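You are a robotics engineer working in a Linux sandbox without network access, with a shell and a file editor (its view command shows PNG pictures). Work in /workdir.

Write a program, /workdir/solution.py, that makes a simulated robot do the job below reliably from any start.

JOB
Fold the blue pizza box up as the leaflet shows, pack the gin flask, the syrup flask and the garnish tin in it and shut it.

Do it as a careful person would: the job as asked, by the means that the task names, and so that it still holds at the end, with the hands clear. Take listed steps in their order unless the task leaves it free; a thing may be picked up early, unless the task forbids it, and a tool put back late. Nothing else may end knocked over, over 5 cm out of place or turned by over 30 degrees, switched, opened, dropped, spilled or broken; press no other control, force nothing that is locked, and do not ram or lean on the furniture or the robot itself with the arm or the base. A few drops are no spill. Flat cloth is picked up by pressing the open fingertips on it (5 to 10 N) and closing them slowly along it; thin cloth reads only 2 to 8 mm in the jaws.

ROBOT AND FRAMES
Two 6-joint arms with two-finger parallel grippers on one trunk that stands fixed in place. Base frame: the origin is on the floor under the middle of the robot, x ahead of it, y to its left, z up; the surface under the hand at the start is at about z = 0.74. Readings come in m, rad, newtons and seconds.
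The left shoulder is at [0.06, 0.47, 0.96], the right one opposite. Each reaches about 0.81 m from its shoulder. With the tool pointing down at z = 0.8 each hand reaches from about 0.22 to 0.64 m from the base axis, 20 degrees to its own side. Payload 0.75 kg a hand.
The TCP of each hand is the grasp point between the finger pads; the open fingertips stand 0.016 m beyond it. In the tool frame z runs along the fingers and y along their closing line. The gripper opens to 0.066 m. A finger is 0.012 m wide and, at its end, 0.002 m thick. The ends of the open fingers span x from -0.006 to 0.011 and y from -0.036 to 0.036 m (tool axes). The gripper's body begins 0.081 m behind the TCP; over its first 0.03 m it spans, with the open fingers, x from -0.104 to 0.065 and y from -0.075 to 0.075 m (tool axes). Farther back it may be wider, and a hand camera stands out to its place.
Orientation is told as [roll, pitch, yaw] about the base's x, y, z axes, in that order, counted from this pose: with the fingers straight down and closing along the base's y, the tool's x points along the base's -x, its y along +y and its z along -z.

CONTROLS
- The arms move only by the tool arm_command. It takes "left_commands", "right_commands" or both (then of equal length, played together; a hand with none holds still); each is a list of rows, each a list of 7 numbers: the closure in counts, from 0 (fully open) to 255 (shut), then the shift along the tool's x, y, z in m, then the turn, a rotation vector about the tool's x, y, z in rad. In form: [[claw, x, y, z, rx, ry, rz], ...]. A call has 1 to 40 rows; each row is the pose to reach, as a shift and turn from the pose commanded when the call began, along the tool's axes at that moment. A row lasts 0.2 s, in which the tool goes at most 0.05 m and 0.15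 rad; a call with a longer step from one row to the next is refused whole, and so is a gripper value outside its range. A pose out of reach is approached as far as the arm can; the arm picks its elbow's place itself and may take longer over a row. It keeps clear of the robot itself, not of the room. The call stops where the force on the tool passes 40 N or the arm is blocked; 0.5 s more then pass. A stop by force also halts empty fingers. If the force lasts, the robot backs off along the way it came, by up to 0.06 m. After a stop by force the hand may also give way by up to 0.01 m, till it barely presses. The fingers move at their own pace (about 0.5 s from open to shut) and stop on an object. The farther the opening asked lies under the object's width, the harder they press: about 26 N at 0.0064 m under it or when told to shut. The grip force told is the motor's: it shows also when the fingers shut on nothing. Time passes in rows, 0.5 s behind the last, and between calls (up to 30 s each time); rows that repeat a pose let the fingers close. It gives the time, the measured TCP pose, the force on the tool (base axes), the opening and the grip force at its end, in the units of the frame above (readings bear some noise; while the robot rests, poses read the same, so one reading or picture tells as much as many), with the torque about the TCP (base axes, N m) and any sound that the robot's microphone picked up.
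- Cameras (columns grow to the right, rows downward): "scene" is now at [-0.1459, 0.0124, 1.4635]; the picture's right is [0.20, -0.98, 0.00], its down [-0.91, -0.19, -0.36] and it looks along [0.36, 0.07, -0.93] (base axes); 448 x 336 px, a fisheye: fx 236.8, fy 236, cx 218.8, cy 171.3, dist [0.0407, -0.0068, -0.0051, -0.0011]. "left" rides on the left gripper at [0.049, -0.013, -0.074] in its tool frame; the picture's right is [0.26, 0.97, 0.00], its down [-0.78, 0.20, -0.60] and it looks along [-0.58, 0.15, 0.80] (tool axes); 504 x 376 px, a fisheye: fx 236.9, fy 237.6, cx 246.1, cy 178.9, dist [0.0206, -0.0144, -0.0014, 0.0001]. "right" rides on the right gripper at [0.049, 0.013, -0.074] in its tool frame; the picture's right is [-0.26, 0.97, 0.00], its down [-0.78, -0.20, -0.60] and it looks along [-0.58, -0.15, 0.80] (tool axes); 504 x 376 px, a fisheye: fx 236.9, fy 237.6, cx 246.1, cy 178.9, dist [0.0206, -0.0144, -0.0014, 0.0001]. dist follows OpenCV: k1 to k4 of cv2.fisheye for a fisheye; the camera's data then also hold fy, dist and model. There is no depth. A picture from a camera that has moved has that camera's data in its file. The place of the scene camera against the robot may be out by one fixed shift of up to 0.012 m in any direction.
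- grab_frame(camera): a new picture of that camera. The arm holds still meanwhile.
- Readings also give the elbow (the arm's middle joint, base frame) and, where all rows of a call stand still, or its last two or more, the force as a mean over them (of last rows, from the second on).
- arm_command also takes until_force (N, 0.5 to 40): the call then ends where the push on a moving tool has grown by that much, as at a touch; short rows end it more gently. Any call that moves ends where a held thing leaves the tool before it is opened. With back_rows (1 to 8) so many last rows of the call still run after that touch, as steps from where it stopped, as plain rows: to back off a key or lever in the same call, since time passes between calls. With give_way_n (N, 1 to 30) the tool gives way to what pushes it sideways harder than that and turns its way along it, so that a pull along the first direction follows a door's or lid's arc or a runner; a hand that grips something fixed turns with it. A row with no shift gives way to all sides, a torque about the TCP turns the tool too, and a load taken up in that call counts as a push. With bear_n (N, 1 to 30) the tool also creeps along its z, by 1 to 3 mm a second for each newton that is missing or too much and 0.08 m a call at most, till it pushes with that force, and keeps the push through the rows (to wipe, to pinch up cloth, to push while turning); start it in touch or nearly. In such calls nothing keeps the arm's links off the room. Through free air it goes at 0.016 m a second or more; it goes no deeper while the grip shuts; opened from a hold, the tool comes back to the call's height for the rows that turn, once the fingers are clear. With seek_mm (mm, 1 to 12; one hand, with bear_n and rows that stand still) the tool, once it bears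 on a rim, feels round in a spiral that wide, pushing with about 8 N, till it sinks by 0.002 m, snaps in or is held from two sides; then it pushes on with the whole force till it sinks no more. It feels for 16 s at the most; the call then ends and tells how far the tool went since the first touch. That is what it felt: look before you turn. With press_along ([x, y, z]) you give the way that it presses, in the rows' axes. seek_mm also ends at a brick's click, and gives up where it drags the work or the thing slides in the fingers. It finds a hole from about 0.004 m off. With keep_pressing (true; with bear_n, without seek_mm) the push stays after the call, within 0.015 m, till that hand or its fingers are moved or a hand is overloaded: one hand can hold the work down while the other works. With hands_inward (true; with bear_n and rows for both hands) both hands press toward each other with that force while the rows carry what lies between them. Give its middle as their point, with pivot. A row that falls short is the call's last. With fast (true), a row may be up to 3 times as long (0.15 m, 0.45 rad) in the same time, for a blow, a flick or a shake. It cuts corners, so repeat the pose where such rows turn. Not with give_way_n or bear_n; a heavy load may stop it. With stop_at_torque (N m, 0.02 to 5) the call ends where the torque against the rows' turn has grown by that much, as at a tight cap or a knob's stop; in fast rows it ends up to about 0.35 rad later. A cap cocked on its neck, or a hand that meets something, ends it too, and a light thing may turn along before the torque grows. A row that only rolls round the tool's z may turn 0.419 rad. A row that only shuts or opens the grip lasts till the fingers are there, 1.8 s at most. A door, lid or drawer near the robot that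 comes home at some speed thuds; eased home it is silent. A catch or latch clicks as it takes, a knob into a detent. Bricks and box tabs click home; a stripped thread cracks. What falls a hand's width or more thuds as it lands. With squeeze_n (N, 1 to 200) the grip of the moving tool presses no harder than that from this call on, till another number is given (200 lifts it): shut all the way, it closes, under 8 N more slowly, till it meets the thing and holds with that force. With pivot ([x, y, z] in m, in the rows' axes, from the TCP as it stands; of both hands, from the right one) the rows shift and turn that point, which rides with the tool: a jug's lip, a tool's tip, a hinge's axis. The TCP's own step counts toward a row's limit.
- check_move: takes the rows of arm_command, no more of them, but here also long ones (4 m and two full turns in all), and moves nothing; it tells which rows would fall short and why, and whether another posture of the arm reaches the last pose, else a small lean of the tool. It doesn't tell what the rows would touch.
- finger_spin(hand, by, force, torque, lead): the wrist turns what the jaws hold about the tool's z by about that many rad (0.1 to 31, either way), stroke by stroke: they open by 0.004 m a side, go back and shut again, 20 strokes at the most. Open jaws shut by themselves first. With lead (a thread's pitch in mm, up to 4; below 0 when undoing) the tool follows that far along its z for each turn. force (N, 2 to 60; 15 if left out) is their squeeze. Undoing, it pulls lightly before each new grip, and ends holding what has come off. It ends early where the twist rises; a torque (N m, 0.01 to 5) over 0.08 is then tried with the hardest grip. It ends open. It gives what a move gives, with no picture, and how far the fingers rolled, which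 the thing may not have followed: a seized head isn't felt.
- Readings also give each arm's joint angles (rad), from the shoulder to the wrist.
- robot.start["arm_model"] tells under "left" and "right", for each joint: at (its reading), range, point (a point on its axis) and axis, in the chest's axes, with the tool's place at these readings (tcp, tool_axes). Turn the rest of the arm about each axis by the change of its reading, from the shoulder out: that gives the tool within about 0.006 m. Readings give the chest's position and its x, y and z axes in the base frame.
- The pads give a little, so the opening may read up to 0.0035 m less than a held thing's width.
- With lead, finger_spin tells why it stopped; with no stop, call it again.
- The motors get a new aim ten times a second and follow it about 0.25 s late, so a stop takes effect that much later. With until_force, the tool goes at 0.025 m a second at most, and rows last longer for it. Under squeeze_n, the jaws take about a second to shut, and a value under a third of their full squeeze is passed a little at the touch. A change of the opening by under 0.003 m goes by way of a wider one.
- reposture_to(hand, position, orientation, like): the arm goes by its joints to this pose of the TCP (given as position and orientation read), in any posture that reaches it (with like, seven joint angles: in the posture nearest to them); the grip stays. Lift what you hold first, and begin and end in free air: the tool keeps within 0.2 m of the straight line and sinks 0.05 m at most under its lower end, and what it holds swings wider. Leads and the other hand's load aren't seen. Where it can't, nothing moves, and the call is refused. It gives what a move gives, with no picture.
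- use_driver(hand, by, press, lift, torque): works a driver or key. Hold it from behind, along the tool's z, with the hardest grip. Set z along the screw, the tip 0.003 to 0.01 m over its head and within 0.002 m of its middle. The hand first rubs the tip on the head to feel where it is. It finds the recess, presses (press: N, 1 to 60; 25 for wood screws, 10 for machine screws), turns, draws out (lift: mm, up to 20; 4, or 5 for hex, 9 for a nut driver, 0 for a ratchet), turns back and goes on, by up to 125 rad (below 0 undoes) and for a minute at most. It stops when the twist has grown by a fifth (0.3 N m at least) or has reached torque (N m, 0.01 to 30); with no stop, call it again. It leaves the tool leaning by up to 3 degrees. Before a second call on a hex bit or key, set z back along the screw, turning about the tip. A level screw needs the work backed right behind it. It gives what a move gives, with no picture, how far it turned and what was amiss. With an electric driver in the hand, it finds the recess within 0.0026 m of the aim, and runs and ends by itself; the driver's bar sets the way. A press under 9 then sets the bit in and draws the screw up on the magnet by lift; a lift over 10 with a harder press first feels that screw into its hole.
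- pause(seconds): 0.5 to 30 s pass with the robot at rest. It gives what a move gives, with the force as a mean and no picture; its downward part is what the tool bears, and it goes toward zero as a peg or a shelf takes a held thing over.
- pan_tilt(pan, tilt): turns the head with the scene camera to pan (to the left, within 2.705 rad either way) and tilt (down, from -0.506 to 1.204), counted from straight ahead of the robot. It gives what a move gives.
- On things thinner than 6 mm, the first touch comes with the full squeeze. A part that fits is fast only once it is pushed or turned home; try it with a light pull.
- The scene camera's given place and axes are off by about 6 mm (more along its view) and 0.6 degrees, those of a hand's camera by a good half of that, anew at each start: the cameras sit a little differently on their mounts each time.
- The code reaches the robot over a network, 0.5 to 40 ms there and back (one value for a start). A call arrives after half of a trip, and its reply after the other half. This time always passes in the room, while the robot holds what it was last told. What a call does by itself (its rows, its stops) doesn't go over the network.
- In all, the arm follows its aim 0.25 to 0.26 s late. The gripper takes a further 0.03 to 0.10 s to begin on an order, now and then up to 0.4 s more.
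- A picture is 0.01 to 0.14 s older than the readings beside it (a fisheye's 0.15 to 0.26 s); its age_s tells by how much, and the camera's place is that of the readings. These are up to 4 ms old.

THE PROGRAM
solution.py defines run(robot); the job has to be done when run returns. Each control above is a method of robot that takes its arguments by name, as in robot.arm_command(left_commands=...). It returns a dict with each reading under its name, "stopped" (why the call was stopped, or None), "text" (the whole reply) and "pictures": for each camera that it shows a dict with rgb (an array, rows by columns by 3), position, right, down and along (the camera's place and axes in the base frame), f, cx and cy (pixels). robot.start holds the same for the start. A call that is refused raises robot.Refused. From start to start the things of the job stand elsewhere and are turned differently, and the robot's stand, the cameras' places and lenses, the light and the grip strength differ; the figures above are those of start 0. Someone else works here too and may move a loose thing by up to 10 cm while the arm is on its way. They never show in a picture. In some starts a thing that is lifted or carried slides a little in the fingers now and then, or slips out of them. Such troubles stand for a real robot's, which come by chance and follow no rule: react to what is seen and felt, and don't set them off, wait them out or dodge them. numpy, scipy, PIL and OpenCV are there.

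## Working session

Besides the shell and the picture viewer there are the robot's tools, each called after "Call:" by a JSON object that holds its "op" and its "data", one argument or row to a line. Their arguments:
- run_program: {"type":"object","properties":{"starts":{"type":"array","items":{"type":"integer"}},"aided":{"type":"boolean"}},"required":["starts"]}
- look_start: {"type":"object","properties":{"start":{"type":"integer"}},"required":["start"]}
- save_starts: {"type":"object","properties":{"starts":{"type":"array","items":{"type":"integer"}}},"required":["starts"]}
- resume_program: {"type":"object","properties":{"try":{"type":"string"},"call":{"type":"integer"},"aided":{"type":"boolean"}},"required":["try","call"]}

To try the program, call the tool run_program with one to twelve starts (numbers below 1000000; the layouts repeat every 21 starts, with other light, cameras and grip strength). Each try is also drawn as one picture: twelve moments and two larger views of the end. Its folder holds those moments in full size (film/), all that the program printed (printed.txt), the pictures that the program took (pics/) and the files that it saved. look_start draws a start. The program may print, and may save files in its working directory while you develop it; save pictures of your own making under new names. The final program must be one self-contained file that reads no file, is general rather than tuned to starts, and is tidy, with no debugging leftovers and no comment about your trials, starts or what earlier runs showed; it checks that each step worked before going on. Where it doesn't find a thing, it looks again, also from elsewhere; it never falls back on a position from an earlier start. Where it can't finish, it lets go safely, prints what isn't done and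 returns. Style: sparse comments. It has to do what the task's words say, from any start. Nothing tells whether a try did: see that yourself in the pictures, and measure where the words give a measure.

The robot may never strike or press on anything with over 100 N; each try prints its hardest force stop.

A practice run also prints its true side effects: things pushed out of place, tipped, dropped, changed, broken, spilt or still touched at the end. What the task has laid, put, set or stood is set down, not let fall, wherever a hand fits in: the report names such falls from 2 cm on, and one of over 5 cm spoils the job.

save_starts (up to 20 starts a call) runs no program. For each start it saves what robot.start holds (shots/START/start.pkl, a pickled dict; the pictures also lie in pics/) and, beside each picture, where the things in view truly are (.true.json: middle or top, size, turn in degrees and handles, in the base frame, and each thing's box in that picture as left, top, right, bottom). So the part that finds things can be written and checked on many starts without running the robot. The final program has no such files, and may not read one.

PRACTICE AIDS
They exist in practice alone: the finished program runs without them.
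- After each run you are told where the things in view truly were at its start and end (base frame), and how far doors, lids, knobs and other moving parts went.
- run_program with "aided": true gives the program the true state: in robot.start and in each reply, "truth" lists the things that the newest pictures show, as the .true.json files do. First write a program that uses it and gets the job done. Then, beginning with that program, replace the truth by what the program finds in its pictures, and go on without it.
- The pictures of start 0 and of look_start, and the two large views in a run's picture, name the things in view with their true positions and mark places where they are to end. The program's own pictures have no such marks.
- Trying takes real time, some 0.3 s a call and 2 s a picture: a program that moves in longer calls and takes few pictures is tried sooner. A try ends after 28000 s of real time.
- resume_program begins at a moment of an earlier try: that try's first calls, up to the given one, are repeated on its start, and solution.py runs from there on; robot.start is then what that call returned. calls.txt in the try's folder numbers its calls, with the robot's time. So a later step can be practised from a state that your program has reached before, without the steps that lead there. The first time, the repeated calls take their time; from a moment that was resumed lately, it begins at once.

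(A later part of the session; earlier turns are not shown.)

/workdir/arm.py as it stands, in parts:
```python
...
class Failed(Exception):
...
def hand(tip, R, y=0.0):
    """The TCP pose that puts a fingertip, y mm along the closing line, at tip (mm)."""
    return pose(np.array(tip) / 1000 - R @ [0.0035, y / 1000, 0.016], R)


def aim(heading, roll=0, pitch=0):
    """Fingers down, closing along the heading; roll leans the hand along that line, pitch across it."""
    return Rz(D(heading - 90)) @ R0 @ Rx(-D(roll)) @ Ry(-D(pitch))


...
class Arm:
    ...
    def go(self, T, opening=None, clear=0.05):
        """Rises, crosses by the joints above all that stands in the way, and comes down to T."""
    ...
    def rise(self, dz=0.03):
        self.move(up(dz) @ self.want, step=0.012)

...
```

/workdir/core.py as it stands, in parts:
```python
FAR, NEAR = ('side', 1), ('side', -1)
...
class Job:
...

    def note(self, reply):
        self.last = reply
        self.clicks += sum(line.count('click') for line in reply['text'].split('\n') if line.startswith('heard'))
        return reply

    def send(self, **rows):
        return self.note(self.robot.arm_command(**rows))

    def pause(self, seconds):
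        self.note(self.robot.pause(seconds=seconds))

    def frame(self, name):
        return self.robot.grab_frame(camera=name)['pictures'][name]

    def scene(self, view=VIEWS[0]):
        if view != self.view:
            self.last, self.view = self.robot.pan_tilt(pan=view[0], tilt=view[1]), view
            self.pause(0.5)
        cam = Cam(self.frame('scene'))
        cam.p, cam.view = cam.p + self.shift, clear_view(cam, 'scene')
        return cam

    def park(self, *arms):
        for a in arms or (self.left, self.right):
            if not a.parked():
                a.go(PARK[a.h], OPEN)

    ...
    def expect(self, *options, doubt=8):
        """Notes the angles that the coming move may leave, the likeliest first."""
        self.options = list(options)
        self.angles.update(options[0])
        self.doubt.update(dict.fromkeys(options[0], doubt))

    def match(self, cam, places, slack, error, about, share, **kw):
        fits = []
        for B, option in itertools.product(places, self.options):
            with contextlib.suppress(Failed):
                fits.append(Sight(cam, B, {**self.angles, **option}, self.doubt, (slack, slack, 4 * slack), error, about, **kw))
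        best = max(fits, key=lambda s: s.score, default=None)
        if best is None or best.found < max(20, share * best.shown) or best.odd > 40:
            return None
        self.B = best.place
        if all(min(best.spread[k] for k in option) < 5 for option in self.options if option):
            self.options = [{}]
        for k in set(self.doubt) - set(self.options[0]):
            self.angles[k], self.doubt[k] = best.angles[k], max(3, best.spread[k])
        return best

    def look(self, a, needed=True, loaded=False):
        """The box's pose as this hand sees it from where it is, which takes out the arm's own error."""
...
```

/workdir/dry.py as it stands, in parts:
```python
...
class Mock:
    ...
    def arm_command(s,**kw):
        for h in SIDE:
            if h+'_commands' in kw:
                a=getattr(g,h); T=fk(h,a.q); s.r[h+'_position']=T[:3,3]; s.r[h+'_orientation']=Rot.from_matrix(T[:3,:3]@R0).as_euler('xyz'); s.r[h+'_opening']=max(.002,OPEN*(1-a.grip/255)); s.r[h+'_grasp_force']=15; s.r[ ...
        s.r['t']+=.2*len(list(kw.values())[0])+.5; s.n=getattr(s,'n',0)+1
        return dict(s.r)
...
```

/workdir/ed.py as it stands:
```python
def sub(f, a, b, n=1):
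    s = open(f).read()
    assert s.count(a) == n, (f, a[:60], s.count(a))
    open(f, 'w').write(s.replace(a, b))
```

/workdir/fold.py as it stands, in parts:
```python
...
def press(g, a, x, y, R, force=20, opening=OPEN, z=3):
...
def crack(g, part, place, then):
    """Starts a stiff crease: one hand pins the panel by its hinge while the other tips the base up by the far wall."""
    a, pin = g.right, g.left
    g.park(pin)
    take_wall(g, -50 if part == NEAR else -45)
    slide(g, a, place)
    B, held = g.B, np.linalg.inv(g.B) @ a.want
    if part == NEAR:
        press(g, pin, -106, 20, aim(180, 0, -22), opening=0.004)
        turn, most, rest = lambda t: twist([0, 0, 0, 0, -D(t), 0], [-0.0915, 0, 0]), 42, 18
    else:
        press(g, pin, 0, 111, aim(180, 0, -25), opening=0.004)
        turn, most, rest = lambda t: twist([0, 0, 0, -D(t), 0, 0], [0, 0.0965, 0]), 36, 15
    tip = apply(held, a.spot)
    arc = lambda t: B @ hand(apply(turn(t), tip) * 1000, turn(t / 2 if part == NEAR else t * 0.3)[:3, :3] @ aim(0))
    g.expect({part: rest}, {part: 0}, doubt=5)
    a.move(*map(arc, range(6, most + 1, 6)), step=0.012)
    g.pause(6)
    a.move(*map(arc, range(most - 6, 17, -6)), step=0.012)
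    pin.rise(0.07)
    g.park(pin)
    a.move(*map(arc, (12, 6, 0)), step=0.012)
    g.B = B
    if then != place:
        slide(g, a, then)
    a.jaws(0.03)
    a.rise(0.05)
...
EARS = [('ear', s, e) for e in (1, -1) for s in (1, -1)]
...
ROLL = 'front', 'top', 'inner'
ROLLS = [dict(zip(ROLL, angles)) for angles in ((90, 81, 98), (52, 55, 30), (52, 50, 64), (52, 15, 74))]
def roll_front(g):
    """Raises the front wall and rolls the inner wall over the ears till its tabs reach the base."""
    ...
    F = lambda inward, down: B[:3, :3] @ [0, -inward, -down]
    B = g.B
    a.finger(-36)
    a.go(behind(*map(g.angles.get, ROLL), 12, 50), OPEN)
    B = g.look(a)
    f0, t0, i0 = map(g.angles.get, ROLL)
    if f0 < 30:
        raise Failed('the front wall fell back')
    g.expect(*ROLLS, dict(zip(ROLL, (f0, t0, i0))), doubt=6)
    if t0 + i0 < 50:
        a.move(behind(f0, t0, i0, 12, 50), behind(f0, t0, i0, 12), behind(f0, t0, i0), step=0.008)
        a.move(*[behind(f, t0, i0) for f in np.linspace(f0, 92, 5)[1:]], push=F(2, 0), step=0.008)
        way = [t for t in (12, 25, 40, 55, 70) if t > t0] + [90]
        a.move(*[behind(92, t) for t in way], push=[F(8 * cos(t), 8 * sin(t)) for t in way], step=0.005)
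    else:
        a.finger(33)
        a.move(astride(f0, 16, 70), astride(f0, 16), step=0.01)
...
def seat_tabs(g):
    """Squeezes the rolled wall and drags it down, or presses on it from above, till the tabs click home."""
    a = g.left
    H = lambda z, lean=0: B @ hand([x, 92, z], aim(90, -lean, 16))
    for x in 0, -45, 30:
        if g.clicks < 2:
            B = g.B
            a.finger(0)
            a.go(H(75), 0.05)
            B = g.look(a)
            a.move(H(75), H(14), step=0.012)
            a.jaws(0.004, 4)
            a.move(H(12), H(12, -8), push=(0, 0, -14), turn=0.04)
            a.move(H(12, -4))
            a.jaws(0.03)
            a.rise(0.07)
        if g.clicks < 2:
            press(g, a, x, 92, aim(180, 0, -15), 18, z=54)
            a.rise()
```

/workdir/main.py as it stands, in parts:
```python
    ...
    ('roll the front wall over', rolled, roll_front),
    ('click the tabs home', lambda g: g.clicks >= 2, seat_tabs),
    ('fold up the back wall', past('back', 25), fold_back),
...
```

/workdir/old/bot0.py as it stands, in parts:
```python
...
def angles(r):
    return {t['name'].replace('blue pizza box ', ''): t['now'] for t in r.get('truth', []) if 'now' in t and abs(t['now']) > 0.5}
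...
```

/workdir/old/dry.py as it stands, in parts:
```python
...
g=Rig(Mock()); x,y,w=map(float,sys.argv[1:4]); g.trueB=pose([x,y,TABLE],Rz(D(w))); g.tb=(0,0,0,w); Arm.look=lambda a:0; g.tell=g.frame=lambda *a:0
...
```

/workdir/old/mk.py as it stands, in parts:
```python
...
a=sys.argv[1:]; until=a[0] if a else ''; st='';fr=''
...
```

```bash
cd /workdir && python3 - <<'EOF'
from ed import sub
sub('core.py', """    def note(self, reply):
        self.last = reply
        self.clicks += sum(line.count('click') for line in reply['text'].split('\\n') if line.startswith('heard'))
        return reply

    def send(self, **rows):
        return self.note(self.robot.arm_command(**rows))

    def pause(self, seconds):
        self.note(self.robot.pause(seconds=seconds))

    def frame(self, name):
        return self.robot.grab_frame(camera=name)['pictures'][name]
""", """    def hear(self, reply):
        self.clicks += sum(line.count('click') for line in reply['text'].split('\\n') if line.startswith('heard'))
        return reply

    def send(self, **rows):
        self.last = self.hear(self.robot.arm_command(**rows))
        return self.last

    def pause(self, seconds):
        self.last = self.hear(self.robot.pause(seconds=seconds))

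    def frame(self, name):
        return self.hear(self.robot.grab_frame(camera=name))['pictures'][name]
""")
sub('core.py', "self.last, self.view = self.robot.pan_tilt(pan=view[0], tilt=view[1]), view\n            self.pause(0.5)", "self.hear(self.robot.pan_tilt(pan=view[0], tilt=view[1]))\n            self.view = view\n            self.pause(0.5)")
sub('core.py', """    def match(self, cam,""", """    def know(self, angles):
        self.angles.update(angles)
        self.options, self.doubt = [{}], {k: v for k, v in self.doubt.items() if k not in angles}

    def match(self, cam,""")
sub('fold.py', "g.expect(*ROLLS, dict(zip(ROLL, (f0, t0, i0))), doubt=6)", "g.expect(*ROLLS, dict(zip(ROLL, (f0, t0, i0))), doubt=2)")
sub('fold.py', """    g.park(pin)
    a.go(g.B @ hand([0, 70, 90], aim(90, 0, 10)))
    g.look(a)
    g.angles.update({part: 88 for part in EARS if rolled(g)})


def rolled(g):
    return g.angles['front'] > 80 and g.angles['top'] + g.angles['inner'] > 160
""", """    g.park(pin)
    a.go(g.B @ hand([0, 70, 90], aim(90, 0, 10)))
    locked(g)
    g.look(a)


def locked(g):
    \"\"\"Whether both tabs were heard to click, which fixes the tray's shape.\"\"\"
    if g.clicks >= 2:
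        g.know({**ROLLS[0], **dict.fromkeys([FAR, NEAR, *EARS[:2]], 90)})
    return g.clicks >= 2


def rolled(g):
    return locked(g) or g.angles['front'] > 80 and g.angles['top'] + g.angles['inner'] > 160
""")
sub('fold.py', """            press(g, a, x, 92, aim(180, 0, -15), 18, z=54)
            a.rise()
""", """            press(g, a, x, 92, aim(180, 0, -15), 18, z=54)
            a.rise()
    if g.clicks < 2:
        g.expect(*ROLLS, doubt=2)
        raise Failed('the tabs do not click')
""")
sub('main.py', "('click the tabs home', lambda g: g.clicks >= 2, seat_tabs),", "('click the tabs home', locked, lambda g: seat_tabs(g) if rolled(g) else roll_front(g)),")
EOF
python3 dry.py 10 2 2>&1 | tail -4; grep -h "heard" runs/07*/out.txt | grep -o "heard.*" | sort | uniq -c; sed -n 145,260p see.py
```

```text
   t 566 calls 237 cpu 3 {'fold_ears:240 wrist': np.float64(2.9)}
2
    FAILED seat_tabs:374 the tabs do not click
   t 609 calls 257 cpu 4 {'fold_ears:240 wrist': np.float64(2.9)}
     25 heard: click, click
ITEMS = {'garnish tin': DISC, 'gin flask': FLASK, 'syrup flask': FLASK}
GLASS = [Prism(0, FLASK[:3] + FLASK[5:], 1, 21, [1] * 8, [1, 21]), Prism(0, FLASK[2:6], 3, 19, [1] * 6, [3, 19])]


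def from_above(cam, image, z):
    return sample(image, cam.project(np.dstack([GRID, np.full(GRID.shape[:2], TABLE + z)])))


def cells(P):
    return np.int32(np.rint((np.asarray(P)[..., 1::-1] - GRID[0, 0, ::-1]) / CELL))


def footprint(outline, T):
    return apply(T, np.c_[outline, np.zeros(len(outline))] / 1000)


def paint(shapes, margin=0.0):
    mask = np.zeros(GRID.shape[:2], np.uint8)
    for P in shapes:
        cv2.fillConvexPoly(mask, cv2.convexHull(cells(P)), 1)
    return cv2.distanceTransform(1 - mask, cv2.DIST_L2, 5) * CELL <= margin


def box_shapes(B, angles):
    F = panel_frames(angles)
    return [apply(B @ F[p.part], p.corners) for p in BOX]


def best_match(image, mask, centre, turns, allowed, ring=3):
    """Where, and turned by how much about its centre, the mask fits the image best: x, y, turn and score."""
    c = cells(centre)
    r = int(np.abs(np.argwhere(mask)[:, ::-1] - c).max() * 1.2) + ring + 3
    best = (0, 0, 0, -9)
    for turn in turns:
        M = cv2.getRotationMatrix2D(tuple(map(float, c)), turn, 1)
        M[:, 2] += r - c
        inner = cv2.warpAffine(mask.astype(np.float32), M, (2 * r + 1, 2 * r + 1))
        rim = cv2.dilate(inner, np.ones((2 * ring + 1,) * 2)) - inner
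        score = cv2.filter2D(image, -1, inner / inner.sum() - rim / rim.sum(), borderType=cv2.BORDER_CONSTANT) / 2
        at = np.unravel_index(np.where(allowed, score, -9).argmax(), score.shape)
        best = max(best, (*GRID[at], D(turn), score[at]), key=lambda b: b[3])
    return best


def near(centre, radius):
    return np.linalg.norm(GRID - centre[:2], axis=2) < radius


def tones(cam):
    """How much each pixel looks like wood and like each of the items, from -1 to 1."""
    f = np.log(cv2.GaussianBlur(cam.rgb.astype(np.float32), (0, 0), 0.6) + 8)
    u, v, top = f[..., 1] - f[..., 0], f[..., 2] - f[..., 1], f.max(2)
    warm = (u + v < -0.2) & (top > 4.7) & (np.abs(u - v / 1.9) < 0.15)
    if warm.sum() < 200:
        raise Failed('the table is out of view')
    lime = u - v / 1.9 - np.median((u - v / 1.9)[warm])
    shade = np.median((u + v)[warm])
    fold = lambda *parts: np.clip(np.min(parts, 0), -1, 1).astype(np.float32)
    flask = fold((lime - 0.17) / 0.12, (-0.05 - v) / 0.1, (top - 3.3) / 0.3)
    pale = fold((u + v - 0.55 * shade) / (-0.25 * shade), (0.22 - u - v) / 0.1, (0.15 - lime) / 0.08, (top - 4.0) / 0.3)
    wood = fold((0.4 * shade - u - v) / 0.05, (0.13 - np.abs(lime)) / 0.05, (top - np.median(top[warm]) + 0.8) / 0.2)
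    return {'wood': wood, 'flask': flask, 'green': fold((u - 0.03) / 0.08, flask), 'tin': np.where(top > 4.3, pale, pale * 0.2)}


def table_top(cam):
    wood = cv2.morphologyEx(np.uint8(from_above(cam, tones(cam)['wood'], 0) > 0), cv2.MORPH_OPEN, np.ones((3, 3)))
    _, labels, stats, _ = cv2.connectedComponentsWithStats(wood)
    return paint([GRID[np.isin(labels, 1 + np.flatnonzero(stats[1:, 4] > 0.2 * stats[1:, 4].max()))]])


def leaflet(cam, allowed):
    """What the leaflet hides of the table; its near rim is the leaflet's foot."""
    paper = np.uint8((from_above(cam, tones(cam)['tin'], 0) > 0) & (GRID[..., 0] > 0.45) & allowed)
    _, labels, stats, _ = cv2.connectedComponentsWithStats(cv2.morphologyEx(paper, cv2.MORPH_OPEN, np.ones((3, 3))))
    wide = 1 + np.flatnonzero(stats[1:, 4] > 500)
    return paint([GRID[np.isin(labels, wide)]] if len(wide) else [])


def find_box(cam, B, angles, turns, radius):
    """The box's most likely places within the radius of B, one for each list of turns."""
    mask = paint([cam.on_plane(cam.project(P), TABLE) for P in box_shapes(B, angles)])
    image = from_above(cam, blueness(cam.rgb), 0)
    found = [best_match(image, mask, B[:3, 3], some, near(B[:3, 3], radius), 6) for some in turns]
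    return [pose([x, y, TABLE], Rz(turn) @ B[:3, :3]) for x, y, turn, _ in found]


def find_items(cam, allowed):
    found, here, tone = {}, planar(0.4, 0, 0), tones(cam)
    flasks, green = (from_above(cam, tone[k] * cam.view, 0.014) for k in ('flask', 'green'))
    shape = paint([footprint(FLASK[:2] + FLASK[6:], here), footprint(FLASK[2:6], here)])
    for _ in range(2):
        x, y, turn, score = best_match(flasks, shape, here[:3, 3], range(0, 360, 10), allowed)
        if score > 0.35:
            body = paint([footprint(FLASK, planar(x, y, turn))])
            found.setdefault('gin flask' if green[body].mean() > -0.6 else 'syrup flask', planar(x, y, turn))
            flasks[body] = -1
    x, y, _, score = best_match(from_above(cam, tone['tin'] * cam.view, 0.022), paint([footprint(DISC, here)]), here[:3, 3], [0], allowed, 4)
    if score > 0.4:
        found['garnish tin'] = planar(x, y, 0)
    return found


def fit_flask(cam, T):
    state = lambda x: pose([0.005 * x[0], 0.005 * x[1], 0]) @ T @ pose([0, 0, 0], Rz(x[2] * 0.1))
    return state(fit(cam, tones(cam)['flask'], GLASS, lambda x: {0: state(x)}, 3, (20, 8), 3)[0])


def fit_tin(cam, T):
    """Fits the two rings of the lid's label and rim, whose size also gives the distance."""
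    image = np.log(cv2.GaussianBlur(cam.rgb.astype(np.float32), (0, 0), 0.7) + 20)
    ring = np.array([(cos(a), sin(a), 0) for a in range(0, 360, 12)])
    top = T[:3, 3] + [0, 0, 0.024]
    for span in 0.012, 0.002:
        x, y, k = np.stack(np.meshgrid(*[np.linspace(-span, span, 13)] * 3)).reshape(3, -1)
        P = top + np.c_[x, y, 0 * x] + np.outer(2 * k, (top - cam.p) / np.linalg.norm(top - cam.p))
        at = lambda r: sample(image, cam.project(P[:, None] + r * ring))
```

```bash
cd /workdir && ls && wc -l kin.py cam.py model.py arm.py see.py core.py fold.py lid.py items.py main.py dev.py && cat mk.py && ls runs | tail -12
```

```text
arm.py
cam.py
core.py
dev.py
draw.py
dry.py
e069.py
ed.py
fold.py
good
half.txt
items.py
kin.py
lay.py
lib.py
lid.py
main.py
mk.py
model.py
o.sh
old
pics
pv.py
runs
see.py
sheet.py
shots
sm.py
solution.py
start0
t.py
t2.py
t3.py
v
   88 kin.py
   43 cam.py
  143 model.py
  243 arm.py
  295 see.py
  158 core.py
  374 fold.py
  242 lid.py
  169 items.py
   67 main.py
  103 dev.py
 1925 total
# usage: mk.py final | mk.py UNTIL TRIES [RUN STEP]
import sys,base64,pickle,glob,zlib
FILES=('kin.py','cam.py','model.py','arm.py','see.py','core.py','fold.py','lid.py','items.py','main.py')
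def source(dev=True):
    src='';spans=[]
    for f in FILES:
        n=src.count('\n'); src+=open(f).read()
        if f in FILES[5:9]: spans.append((f,n,src.count('\n')))
    return src+(open('dev.py').read()+f'\nSPANS = {spans!r}\n' if dev else '')
if __name__=='__main__':
    a=sys.argv[1:]; st=''
    if a[0]=='final': open('solution.py','w').write(source(False)); sys.exit()
    if len(a)>2:
        d=glob.glob(f'runs/{a[2]}*')[0]; b=open(f'{d}/cp_{a[3]}.pkl','rb').read(); st=base64.b64encode(zlib.compress(b)).decode(); print('resume',d,'call',pickle.loads(b)['spy']['calls'])
    open('solution.py','w').write(source()+f'STATE, UNTIL, TRIES = {st!r}, {int(a[0])}, {int(a[1])}\n')
077_start2
077_start4
077_start6
077_start7
078_start2
078_start6
078_start7
078_start9
079_start10
079_start13
079_start16
079_start19
```

```bash
cd /workdir && cat main.py core.py
```

```text
def past(part, least):
    return lambda g: g.angles[part] >= least


def roomy(step):
    """The step, after a look that nothing has come into the box's way."""
    def both(g):
        g.survey()
        make_room(g)
        step(g)
    return both


STEPS = [
    ('find the blank', lambda g: g.table is not None, find_things),
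    ('lay the blank ready', ready, lambda g: (make_room(g), drag(g))),
    ('fold up the far side', past(FAR, 87), lambda g: (make_room(g), fold_side(g, 1))),
    ('crease the near side', past(NEAR, 10), roomy(lambda g: crack(g, NEAR, NEAR_PLACE, NEAR_PLACE))),
    ('fold up the near side', past(NEAR, 87), lambda g: fold_side(g, -1)),
    ('turn the ears in', lambda g: min(map(g.angles.get, EARS)) > 75, fold_ears),
    ('crease the front wall', past('front', 9), roomy(lambda g: crack(g, 'front', EAR_PLACE, FRONT_PLACE))),
    ('roll the front wall over', rolled, roll_front),
    ('click the tabs home', locked, lambda g: seat_tabs(g) if rolled(g) else roll_front(g)),
    ('fold up the back wall', past('back', 25), fold_back),
    ('fold the far wing', past(('wing', 1), 44), lambda g: fold_wing(g, 1)),
    ('fold the near wing', past(('wing', -1), 44), lambda g: fold_wing(g, -1)),
    ('fold the flap', past('flap', 55), fold_flap),
    ('set the flap', past('flap', 85), flatten_flap),
    *[('pack the ' + name, lambda g, name=name: name in g.laid and inside(g, name), lambda g, name=name: pack(g, name)) for name in ITEMS],
    ('tuck the wings in', tucked, tuck_wings),
    ('shut the lid', lambda g: swing(g) > 173, shut),
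]


def attempt(g, done, step):
    """Tries the step till it is seen done, starting afresh from a new look after each mishap."""
    trouble = None
    for _ in range(5):
        try:
            if trouble:
                g.let_go()
                if g.table is not None:
                    g.options.reverse()
                    g.angles.update(g.options[0])
                    g.survey()
                trouble = None
            if not done(g):
                step(g)
            if done(g):
                return None
        except (Failed, g.robot.Refused) as error:
            trouble = str(error)
    return trouble or 'it does not stay as it should'


def run(robot):
    g = Job(robot)
    for k, (_, done, step) in enumerate(STEPS):
        trouble = attempt(g, done, step)
        if trouble:
            with contextlib.suppress(Failed, robot.Refused):
                g.let_go()
            print('Not done: %s (%s).' % (', '.join(what for what, _, _ in STEPS[k:]), trouble))
            return
    print('The box is folded, packed and shut.')


FAR, NEAR = ('side', 1), ('side', -1)
VIEWS = [(-0.2, 0.95), (0.3, 1.05), (-0.6, 0.85)]
HAND_ERROR = (0.005, 0.005, 0.004, 0.03, 0.03, 0.03)


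def heading(T):
    return math.degrees(math.atan2(T[1, 0], T[0, 0]))


class Job:
    """The robot, and what is known of the room, the box and the items."""

    def __init__(self, robot):
        self.robot, self.last = robot, robot.start
        self.left, self.right = Arm(self, 'left'), Arm(self, 'right')
        self.B = self.table = self.held = self.view = None
        self.angles, self.doubt, self.options = dict.fromkeys(PANELS, 0.0), {}, [{}]
        self.items, self.laid, self.shift, self.clicks = {}, set(), np.zeros(3), 0
        self.room = np.float32(0.11 * (GRID[..., 0] < 0.19))

    def hear(self, reply):
        self.clicks += sum(line.count('click') for line in reply['text'].split('\n') if line.startswith('heard'))
        return reply

    def send(self, **rows):
        self.last = self.hear(self.robot.arm_command(**rows))
        return self.last

    def pause(self, seconds):
        self.last = self.hear(self.robot.pause(seconds=seconds))

    def frame(self, name):
        return self.hear(self.robot.grab_frame(camera=name))['pictures'][name]

    def scene(self, view=VIEWS[0]):
        if view != self.view:
            self.hear(self.robot.pan_tilt(pan=view[0], tilt=view[1]))
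            self.view = view
            self.pause(0.5)
        cam = Cam(self.frame('scene'))
        cam.p, cam.view = cam.p + self.shift, clear_view(cam, 'scene')
        return cam

    def park(self, *arms):
        for a in arms or (self.left, self.right):
            if not a.parked():
                a.go(PARK[a.h], OPEN)

    def heights(self, without=None):
        H = self.room.copy()
        for option in self.options if self.B is not None else []:
            H = np.maximum(H, box_heights(self.B, {**self.angles, **option}))
        for name, T in self.items.items():
            if name != without and name not in self.laid:
                H = np.maximum(H, np.float32(0.027 * paint([footprint(ITEMS[name], T)])))
        return H

    def expect(self, *options, doubt=8):
        """Notes the angles that the coming move may leave, the likeliest first."""
        self.options = list(options)
        self.angles.update(options[0])
        self.doubt.update(dict.fromkeys(options[0], doubt))

    def know(self, angles):
        self.angles.update(angles)
        self.options, self.doubt = [{}], {k: v for k, v in self.doubt.items() if k not in angles}

    def match(self, cam, places, slack, error, about, share, **kw):
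        fits = []
        for B, option in itertools.product(places, self.options):
            with contextlib.suppress(Failed):
                fits.append(Sight(cam, B, {**self.angles, **option}, self.doubt, (slack, slack, 4 * slack), error, about, **kw))
        best = max(fits, key=lambda s: s.score, default=None)
        if best is None or best.found < max(20, share * best.shown) or best.odd > 40:
            return None
        self.B = best.place
        if all(min(best.spread[k] for k in option) < 5 for option in self.options if option):
            self.options = [{}]
        for k in set(self.doubt) - set(self.options[0]):
            self.angles[k], self.doubt[k] = best.angles[k], max(3, best.spread[k])
        return best

    def look(self, a, needed=True, loaded=False):
        """The box's pose as this hand sees it from where it is, which takes out the arm's own error."""
        cam = a.camera(loaded)
        for slack in (0.005, 0.015):
            best = self.match(cam, [self.B], slack, HAND_ERROR, a.read()[:3, 3], 0.65)
            if best:
                return best.B
        if needed:
            raise Failed('the box is not where it was')
        return self.B

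    def watch(self, radius=0.0, view=VIEWS[0]):
        """Fits the box to the head camera's picture, searching within the radius; tells whether it was there."""
        cam, places = self.scene(view), [self.B]
        for option in self.options if radius else []:
            places += find_box(cam, self.B, {**self.angles, **option}, [range(-48, 49, 6)], radius)
        return self.match(cam, places, 0.006, (0,) * 6, self.B[:3, 3], 0.45, gap=3, reaches=(12, 6)) is not None

    def survey(self):
        """With both arms out of the way, finds the box and the items anew."""
        self.park()
        if not any(self.watch(0.16, view) for view in VIEWS):
            raise Failed('the box is not to be seen')
        self.items = {}
        for view in VIEWS:
            self.items = {**find_items(self.scene(view), self.table), **self.items}
            if len(self.items) == len(ITEMS):
                return
        for x, y in ((0.33, 0.17), (0.45, 0.1)):
            self.left.go(pose([x, y, 0.93], aim(-90, 0, -10)), OPEN)
            self.items = {**find_items(self.left.camera(), self.table), **self.items}
        self.park()

    def let_go(self):
        """Opens both hands and draws them back the way their fingers point."""
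        self.held = None
        for a in self.right, self.left:
            with contextlib.suppress(Failed):
                if not a.parked():
                    if a.opening() < 0.025:
                        a.jaws(0.03)
                    a.move(a.want, up(0.004 * (a.want[2, 2] < -0.5)) @ a.want)
                    a.move(a.want @ up(-0.05 - 0.05 * (a.want[2, 2] > -0.5)), step=0.012)
        self.park()


def map_table(g, cam):
    top = table_top(cam)
    depth = CELL * leaflet(cam, top & ~paint(box_shapes(g.B, {}), 0.02)).cumsum(0)
    g.room = np.maximum(g.room, np.float32(np.minimum(0.28, 2.7 * depth)))
    g.table = top & (depth == 0)


def find_things(g):
    """Finds the blank from the head, sets the head camera right by a hand's look at it, and maps the table."""
    g.park()
    for a in g.left, g.right:
        a.mount = fit_mount(a.h, [g.robot.start['pictures'][a.h], g.frame(a.h)])
    for view in VIEWS:
        cam = g.scene(view)
        places = find_box(cam, planar(0.42, -0.1, 0), {}, (range(-90, 90, 6), range(90, 270, 6)), 0.35)
        fits = [Sight(cam, B, {}, {}, (0.008, 0.008, 0.05), (0, 0, 0.008, 0, 0, 0), B[:3, 3], gap=3, reaches=(12, 6)) for B in places]
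        g.B = max(fits, key=lambda s: s.score).place
        if max(s.found for s in fits) > 40:
            break
    a, middle = g.right, apply(g.B, [0, -0.06, 0])
    a.go(pose([np.clip(middle[0], 0.32, 0.42), middle[1], TABLE + 0.15], aim(0)), OPEN)
    near_by = g.match(a.camera(), [s.place for s in fits], 0.018, HAND_ERROR, a.read()[:3, 3], 0.65)
    if not near_by:
        raise Failed('the blank is not to be seen')
    g.shift += g.B[:3, 3] - min(fits, key=lambda s: apart(s.place, g.B)[1]).B[:3, 3]
    g.park()
    map_table(g, g.scene())
    g.survey()
```

```bash
cd /workdir && cat fold.py
```

```text
FLAT, NEAR_PLACE, EAR_PLACE, FRONT_PLACE, LID_PLACE = (0.36, -0.14, -5), (0.415, -0.115, -8), (0.36, -0.125, 0), (0.36, -0.108, 3), (0.36, -0.035, 0)


def station(place):
    return planar(place[0], place[1], D(place[2]))


def is_at(g, place, within=0.015, turned=7):
    d, a = apart(g.B, station(place))
    return d < within and a < D(turned)


def leaning(g, a, x, y, lean):
    v = apply(np.linalg.inv(g.B), shoulder(a.h))[:2] - np.array([x, y]) / 1000
    return aim(math.degrees(math.atan2(v[1], v[0])) - math.copysign(72, lean), 0, lean)


def press(g, a, x, y, R, force=20, opening=OPEN, z=3):
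    a.finger(0)
    a.go(g.B @ hand([x, y, z + 37], R), OPEN, 0.04)
    B = g.look(a, needed=False)
    a.move(B @ hand([x, y, z + 17], R), opening=opening)
    a.settle(B @ hand([x, y, z + 9], R), 0.004)
    a.move(B @ hand([x, y, z + 2], R), step=0.004)
    a.move(a.want, push=(0, 0, -force - 3))
    a.rest()


def touch(g, a, goal, wanted):
    """Where and how the hand best presses on the blank, near y = wanted, to slide it to the goal."""
    H = cv2.dilate(g.room, np.ones((9, 9)))

    def cost(way):
        ends = [B @ hand([*way[:2], 0], way[2]) for B in (g.B, goal)]
        free = all(clearance(H, up(0.008) @ T, OPEN) > 0 and g.table[spots(apply(T, [[0, 0.04, 0], [0, -0.04, 0]]))].all() for T in ends)
        return sum(effort(a.h, T) for T in ends) + abs(way[1] - wanted) / 100 + abs(way[0]) / 100 if free else math.inf

    if a is g.right:
        ways = itertools.product((-45, 0, 45), (-240, -180, -120, -70, -30), (aim(0), aim(180)))
    else:
        ways = [(x, y, leaning(g, a, x, y, lean)) for x, y, lean in itertools.product((-45, 0, 45), (60, 120, 175), (20, 30, 38))]
    best = min(ways, key=cost)
    return best if cost(best) < math.inf else None


def drag(g):
    """Slides the flat blank to its working place under the pressed fingertips; it takes both hands to turn it."""
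    turn = apart(g.B, station(FLAT))[1]
    goal = blend(g.B, station(FLAT), min(1, D(45) / max(turn, 1e-6)))
    touches = {g.right: touch(g, g.right, goal, -240), g.left: touch(g, g.left, goal, 175)}
    if turn < D(4) or not all(touches.values()):
        goal = pose(station(FLAT)[:3, 3], g.B[:3, :3])
        touches = {g.right: touch(g, g.right, goal, -70)}
    if not all(touches.values()):
        raise Failed('the blank is out of reach')
    for a, way in touches.items():
        press(g, a, *way, 13)
    legs = {}
    for a in touches:
        way = [blend(g.B, goal, k / 6) @ np.linalg.inv(g.B) @ a.want for k in range(1, 7)]
        ahead = (way[-1] - a.want)[:3, 3]
        legs[a] = way, 7 * ahead / (np.linalg.norm(ahead) + 0.005) - [0, 0, 13]
    together(legs, 0.006)
    g.B = goal
    for a in touches:
        a.rise()
    g.park()
    g.watch(0.25)


def ready(g):
    q = ik('right', g.B @ hand([155, -20, 0], aim(0, -20), 30))
    return is_at(g, FLAT, 0.02, 8) and q is not None and q[1] < HIGH[1]


def take_wall(g, y):
    a = g.right
    H = lambda z: hand([91.5 + 24 * cos(g.angles[FAR]), y, z], aim(0))
    a.finger(0)
    a.go(g.B @ H(72), 0.04)
    B = g.look(a)
    a.move(B @ H(24), step=0.01)
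    a.pinch()
    return a.want


def slide(g, a, place):
    """Moves the box, held by a wall, to the place."""
    M = station(place) @ np.linalg.inv(g.B)
    a.move(up(0.003) @ a.want, up(0.003) @ M @ a.want, M @ a.want, step=0.008, turn=0.04)
    g.B = station(place)


def bring(g, place):
    if not is_at(g, place, 0.012, 5):
        g.park(g.left)
        take_wall(g, -50)
        slide(g, g.right, place)
        g.right.jaws(0.03)
        g.right.rise(0.05)


def crack(g, part, place, then):
    """Starts a stiff crease: one hand pins the panel by its hinge while the other tips the base up by the far wall."""
    a, pin = g.right, g.left
    g.park(pin)
    take_wall(g, -50 if part == NEAR else -45)
    slide(g, a, place)
    B, held = g.B, np.linalg.inv(g.B) @ a.want
    if part == NEAR:
        press(g, pin, -106, 20, aim(180, 0, -22), opening=0.004)
        turn, most, rest = lambda t: twist([0, 0, 0, 0, -D(t), 0], [-0.0915, 0, 0]), 42, 18
    else:
        press(g, pin, 0, 111, aim(180, 0, -25), opening=0.004)
        turn, most, rest = lambda t: twist([0, 0, 0, -D(t), 0, 0], [0, 0.0965, 0]), 36, 15
    tip = apply(held, a.spot)
    arc = lambda t: B @ hand(apply(turn(t), tip) * 1000, turn(t / 2 if part == NEAR else t * 0.3)[:3, :3] @ aim(0))
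    g.expect({part: rest}, {part: 0}, doubt=5)
    a.move(*map(arc, range(6, most + 1, 6)), step=0.012)
    g.pause(6)
    a.move(*map(arc, range(most - 6, 17, -6)), step=0.012)
    pin.rise(0.07)
    g.park(pin)
    a.move(*map(arc, (12, 6, 0)), step=0.012)
    g.B = B
    if then != place:
        slide(g, a, then)
    a.jaws(0.03)
    a.rise(0.05)
    a.go(g.B @ (hand([-120, -20, 70], aim(180, 0, 0)) if part == NEAR else hand([0, 110, 110], aim(0, 0, -25))), OPEN)
    g.look(a)


def scoop(g, a, E):
    """Works a fingertip against the flat side's cut edge and lifts it by friction, feeling for a slip."""
    H = lambda t, lean, out, dz: B @ E @ hand([51.3 * cos(t) + out, 0, 51.3 * sin(t) + dz + 3 * sin(lean)], aim(0, -lean), 30)
    F = lambda inward, lift: (B @ E)[:3, :3] @ [-inward, 0, lift]
    for _ in range(4):
        B = g.B
        a.go(H(0, 2, 8, 30), 0.06, 0.03)
        a.settle(H(0, 2, 7, 12))
        B = g.look(a)
        if g.angles[FAR] > 8:
            return None
        a.move(H(0, 2, 5, 4), H(0, 2, 5, -2), step=0.004, push=[F(0, 0), F(0, -4)])
        B = B @ up(a.tip(B)[2] / 1000)
        for k in range(2):
            a.move(H(0, 2 + 2 * k, -1, -1), step=0.003, push=F(11, -5))
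            a.move(H(0, 20, -1, -1), turn=0.04, push=F(11, -6))
            a.move(H(0, 20, 3, -1), H(0, 4 + 3 * k, 4, -1), step=0.003, turn=0.05, push=F(-2, -4))
        a.move(H(0, 7, -1, -1), step=0.003, push=F(12, -5))
        more = 2
        for t, lean, deep, push, lift in (2, 12, 0, 10, 0), (6, 18, 0, 10, 1), (12, 20, 0, 10, 2), (20, 20, 0, 10, 1), (32, 18, 1, 9, 0), (45, 12, 3, 7, 0):
            a.move(H(t, lean, -1, -deep), push=F(push + more, lift), step=0.003, turn=0.05)
            felt = 2 * a.squeeze()
            if felt < 0.15 * push:
                break
            more = np.clip(more + 0.8 * (push - felt), -3, 8) if push > 9 else more / 2
        else:
            a.move(H(60, 8, -1, -4), H(75, 4, 0, -10), push=[F(7, 0), F(5, 0)], step=0.004)
            return B
        a.rise(0.01)
        g.expect({FAR: 0}, {FAR: max(0, t / 2 - 5)}, doubt=4)
    raise Failed('the side slips off the fingertip')


def fold_side(g, s):
    a, pin, part = g.right, g.left, ('side', s)
    if s < 0:
        bring(g, NEAR_PLACE)
    elif g.angles[part] <= 8 and not ready(g):
        drag(g)
    a.go(g.B @ hand([110 * s, -80, 80], aim(90 - 90 * s)), OPEN)
    if s > 0:
        press(g, pin, -45, 0, leaning(g, pin, -45, 0, -35))
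    else:
        press(g, pin, 18, 15, aim(198, 0, -33), opening=0.046)
    E = pose([0.0915 * s, -0.02, 0], Rz(D(90 - 90 * s)))
    H = lambda t, lean, out, dz: B @ E @ hand([51.3 * cos(t) + out, 0, 51.3 * sin(t) + dz], aim(0, -lean), 30)
    F = lambda inward, lift: (B @ E)[:3, :3] @ [-inward, 0, lift]
    a.finger(30)
    B = scoop(g, a, E) if s > 0 and g.angles[part] <= 8 else None
    if B is None:
        B = g.B
        a.go(H(g.angles[part], 5, 8, 20), 0.06)
        B, t0 = g.look(a), g.angles[part]
        deep = min(12, 51.3 * sin(t0) - 1)
        a.move(H(t0, 5, 8, -deep), H(t0, 8, -1, -deep), push=[F(0, 0), F(3, 0)], step=0.005)
        a.move(*[H(t, 8 if t < 65 else 4, -1, -10) for t in np.linspace(t0, max(t0, 75), 6)[1:]], push=F(4, 0.5), step=0.004)
    g.expect({part: 92}, {part: 70}, {part: 40}, {part: 10})
    for e in 1, -1:
        g.angles['ear', s, e], g.doubt['ear', s, e] = -28, 14
    r = lambda t: 36 + max(0, t - 100) / 9
    arc = lambda t: B @ E @ hand([r(t) * cos(t) + 1.5 * sin(t), -25 * s, r(t) * sin(t) + 1.5 - 1.5 * cos(t)], aim(0, 0, 6 - 6 * s), 14)
    a.move(arc(90), opening=0.028, push=F(5, 0), step=0.005)
    a.finger(14)
    for way, step in ((100, 110, 120), 0.006), ((128, 136, 143, 149, 155), 0.0025):
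        a.move(*map(arc, way), push=[F(5 * sin(t), 5 * cos(t)) for t in way], step=step, hold=8 * (way[-1] < 155))
    g.expect({part: 135})
    B, t = g.look(a, needed=False), 155
    g.expect({part: 92}, {part: 70}, {part: 40}, {part: 10})
    for _ in range(8):
        x, _, z = a.tip(B @ E)
        reached = math.degrees(math.atan2(z - 1.5, x) + math.asin(1.5 / math.hypot(x, z - 1.5)))
        if reached > 154.5:
            break
        t += min(6, 157.5 - reached)
        a.move(arc(t), push=F(5 * sin(t), 5 * cos(t)), step=0.002, hold=3)
    a.force = a.force / 2
    a.rest()
    g.pause(12)
    a.move(*[up(-0.003 * (t < 125)) @ arc(t) for t in np.linspace(150, 80, 6)[1:]], step=0.008)
    a.rise(0.045)
    pin.rise()
    g.park(pin)
    a.go(g.B @ hand([70 * s, -20, 90], aim(90 - 90 * s)), OPEN)
    g.look(a)


EARS = [('ear', s, e) for e in (1, -1) for s in (1, -1)]


def fold_ears(g):
    a = g.right
    bring(g, EAR_PLACE)
    press(g, g.left, 0, 180, aim(180, 0, -30), 12)
    a.finger(0)
    for part in EARS:
        _, s, e = part
        if g.angles[part] > 75:
            continue
        r, low, least, most, rest = (30, 34, -30, 146, 85) if e > 0 else (41, 35, -20, 155, 92)
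        lean = lambda t: -14 * np.clip(1 - t / 70, 0, 1) * (s > 0 < e)
        P = lambda t, z=low: B @ pose([0.0915 * s, 0.0932 * e, 0], Rz(D(t * s * e))) @ hand([0, r * e, z], aim(0 if s * e > 0 else 180, 0, lean(t)))
        B = g.B
        a.go(P(max(least + 5, g.angles[part]), 68), 0.05)
        B, t0 = g.look(a), g.angles[part] + 6 if g.angles[part] > 15 else least
        a.move(P(t0, 68), P(t0), step=0.01)
        g.expect({part: -40}, {part: 45}, {part: 85}, {part: 0})
        a.pinch()
        g.expect({part: rest}, {part: 45}, {part: t0})
        a.move(*map(P, np.linspace(t0, most, 12)[1:]), turn=0.09)
        g.pause(10)
        if a.opening() < 0.001:
            raise Failed('the ear slipped from the fingers')
        g.expect({part: rest}, {part: 55}, doubt=5)
        a.move(*map(P, np.linspace(most, 90, 5)), turn=0.12)
        a.jaws(0.02)
        a.move(P(90, 68), P(90, 85), opening=[None, OPEN], step=0.015)
        g.look(a, needed=False)
    g.left.rise()


def raise_front(g):
    a, E = g.left, pose([-0.015, 0.0965, 0], Rz(D(90)))
    H = lambda t, lean, out, dz, y=30: B @ E @ hand([105.5 * cos(t) + out, 0, 105.5 * sin(t) + dz], aim(0, -lean), y)
    F = lambda inward, lift: (B @ E)[:3, :3] @ [-inward, 0, lift]
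    B = g.B
    a.finger(30)
    a.go(H(g.angles['front'], 20, 12, 20), 0.06)
    B, t0 = g.look(a), g.angles['front']
    deep = min(16, 105.5 * sin(t0) - 2)
    g.expect({'front': 44}, {'front': t0}, doubt=6)
    a.move(H(t0, 20, 16, -deep), H(t0, 24, -6, -deep), step=0.008)
    a.move(*[H(t, 32 - t / 2.5, -6, -16) for t in np.linspace(t0, 50, 5)[1:]], push=F(1, 1), step=0.006)
    a.move(H(60, 8, -3, -16), H(72, 8, 0, -16), H(85, 8, 1, -16, 22), H(95, 8, 1, -16, 14), opening=[0.06, 0.06, 0.044, 0.028], push=F(3, 0), step=0.006)
    g.pause(8)
    a.move(*[H(t, 8, 2, -14, 14) for t in (80, 65, 50, 40)], H(40, 8, 10, 35, 14), step=0.012)


ROLL = 'front', 'top', 'inner'
ROLLS = [dict(zip(ROLL, angles)) for angles in ((90, 81, 98), (52, 55, 30), (52, 50, 64), (52, 15, 74))]


def roll_front(g):
    """Raises the front wall and rolls the inner wall over the ears till its tabs reach the base."""
    a, pin, E = g.left, g.right, pose([-0.02, 0, 0], Rz(D(90)))
    bring(g, FRONT_PLACE)
    press(g, pin, -10, -20, aim(0, 0, -33))
    if g.angles['front'] < 33:
        raise_front(g)

    def behind(front, top, inner=0, out=0, dz=0):
        way = max(front + top + inner, 102)
        y, z = apply(panel_frames({'front': front, 'top': top, 'inner': inner})['inner'], [0, 0.202, 0])[1:] * 1000
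        return B @ E @ hand([y - 28 * cos(way) + out, 0, z - 28 * sin(way) + dz], aim(0, -20, 10), -36)

    def squeeze(y, z, lean, less=None, push=(0, 0), **kw):
        width = (98 - y) / cos(lean)
        a.finger(-width / 2)
        T = B @ E @ hand([y - 3, 0, z], aim(0, -lean, 10), -width / 2)
        a.move(T, opening=None if less is None else (width - less) / 1000, push=F(*push), **kw)

    astride = lambda front, out=0, dz=0: B @ E @ hand([97 + 42 * cos(front) + out, 0, 42 * sin(front) + dz], aim(0, -35, 10), 33)
    F = lambda inward, down: B[:3, :3] @ [0, -inward, -down]
    B = g.B
    a.finger(-36)
    a.go(behind(*map(g.angles.get, ROLL), 12, 50), OPEN)
    B = g.look(a)
    f0, t0, i0 = map(g.angles.get, ROLL)
    if f0 < 30:
        raise Failed('the front wall fell back')
    g.expect(*ROLLS, dict(zip(ROLL, (f0, t0, i0))), doubt=2)
    if t0 + i0 < 50:
        a.move(behind(f0, t0, i0, 12, 50), behind(f0, t0, i0, 12), behind(f0, t0, i0), step=0.008)
        a.move(*[behind(f, t0, i0) for f in np.linspace(f0, 92, 5)[1:]], push=F(2, 0), step=0.008)
        way = [t for t in (12, 25, 40, 55, 70) if t > t0] + [90]
        a.move(*[behind(92, t) for t in way], push=[F(8 * cos(t), 8 * sin(t)) for t in way], step=0.005)
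    else:
        a.finger(33)
        a.move(astride(f0, 16, 70), astride(f0, 16), step=0.01)
        a.move(*map(astride, np.linspace(f0, 92, 5)), push=F(4, 0), step=0.006)
        squeeze(60, 68, 35, 0, (4, 0), step=0.005)
    squeeze(61, 54, 20, 0, (5, 6), step=0.003, hold=2)
    for y, z, lean, inward in (61, 46, 18, 4), (64, 34, 13, 2), (67, 22, 7, 0), (71, 14, 0, 0):
        squeeze(y, z, lean, 0 if z < 40 else None, (inward, 11), step=0.003)
    for _ in range(5):
        if a.tip(B)[2] < 9.5:
            break
        z -= min(4, a.tip(B)[2] - 7.5)
        squeeze(y, z, 0, None, (0, 11), step=0.001, hold=1)
    z = a.tip(B)[2]
    for y, less in (77, 5), (83, 5), (89, 9):
        squeeze(y, z, 0, less, (0, 5), step=0.003, hold=2)
    with contextlib.suppress(Failed):
        squeeze(y, z - 2, 0, None, (0, 13), hold=1)
        squeeze(y, z - 2, -8, None, (0, 13), turn=0.04)
        g.pause(4)
    squeeze(y, z + 2, 0)
    a.jaws(0.03)
    a.jaws(OPEN)
    a.rise(0.08)
    pin.rise(0.07)
    g.park(pin)
    a.go(g.B @ hand([0, 70, 90], aim(90, 0, 10)))
    locked(g)
    g.look(a)


def locked(g):
    """Whether both tabs were heard to click, which fixes the tray's shape."""
    if g.clicks >= 2:
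        g.know({**ROLLS[0], **dict.fromkeys([FAR, NEAR, *EARS[:2]], 90)})
    return g.clicks >= 2


def rolled(g):
    return locked(g) or g.angles['front'] > 80 and g.angles['top'] + g.angles['inner'] > 160


def seat_tabs(g):
    """Squeezes the rolled wall and drags it down, or presses on it from above, till the tabs click home."""
    a = g.left
    H = lambda z, lean=0: B @ hand([x, 92, z], aim(90, -lean, 16))
    for x in 0, -45, 30:
        if g.clicks < 2:
            B = g.B
            a.finger(0)
            a.go(H(75), 0.05)
            B = g.look(a)
            a.move(H(75), H(14), step=0.012)
            a.jaws(0.004, 4)
            a.move(H(12), H(12, -8), push=(0, 0, -14), turn=0.04)
            a.move(H(12, -4))
            a.jaws(0.03)
            a.rise(0.07)
        if g.clicks < 2:
            press(g, a, x, 92, aim(180, 0, -15), 18, z=54)
            a.rise()
    if g.clicks < 2:
        g.expect(*ROLLS, doubt=2)
        raise Failed('the tabs do not click')
```

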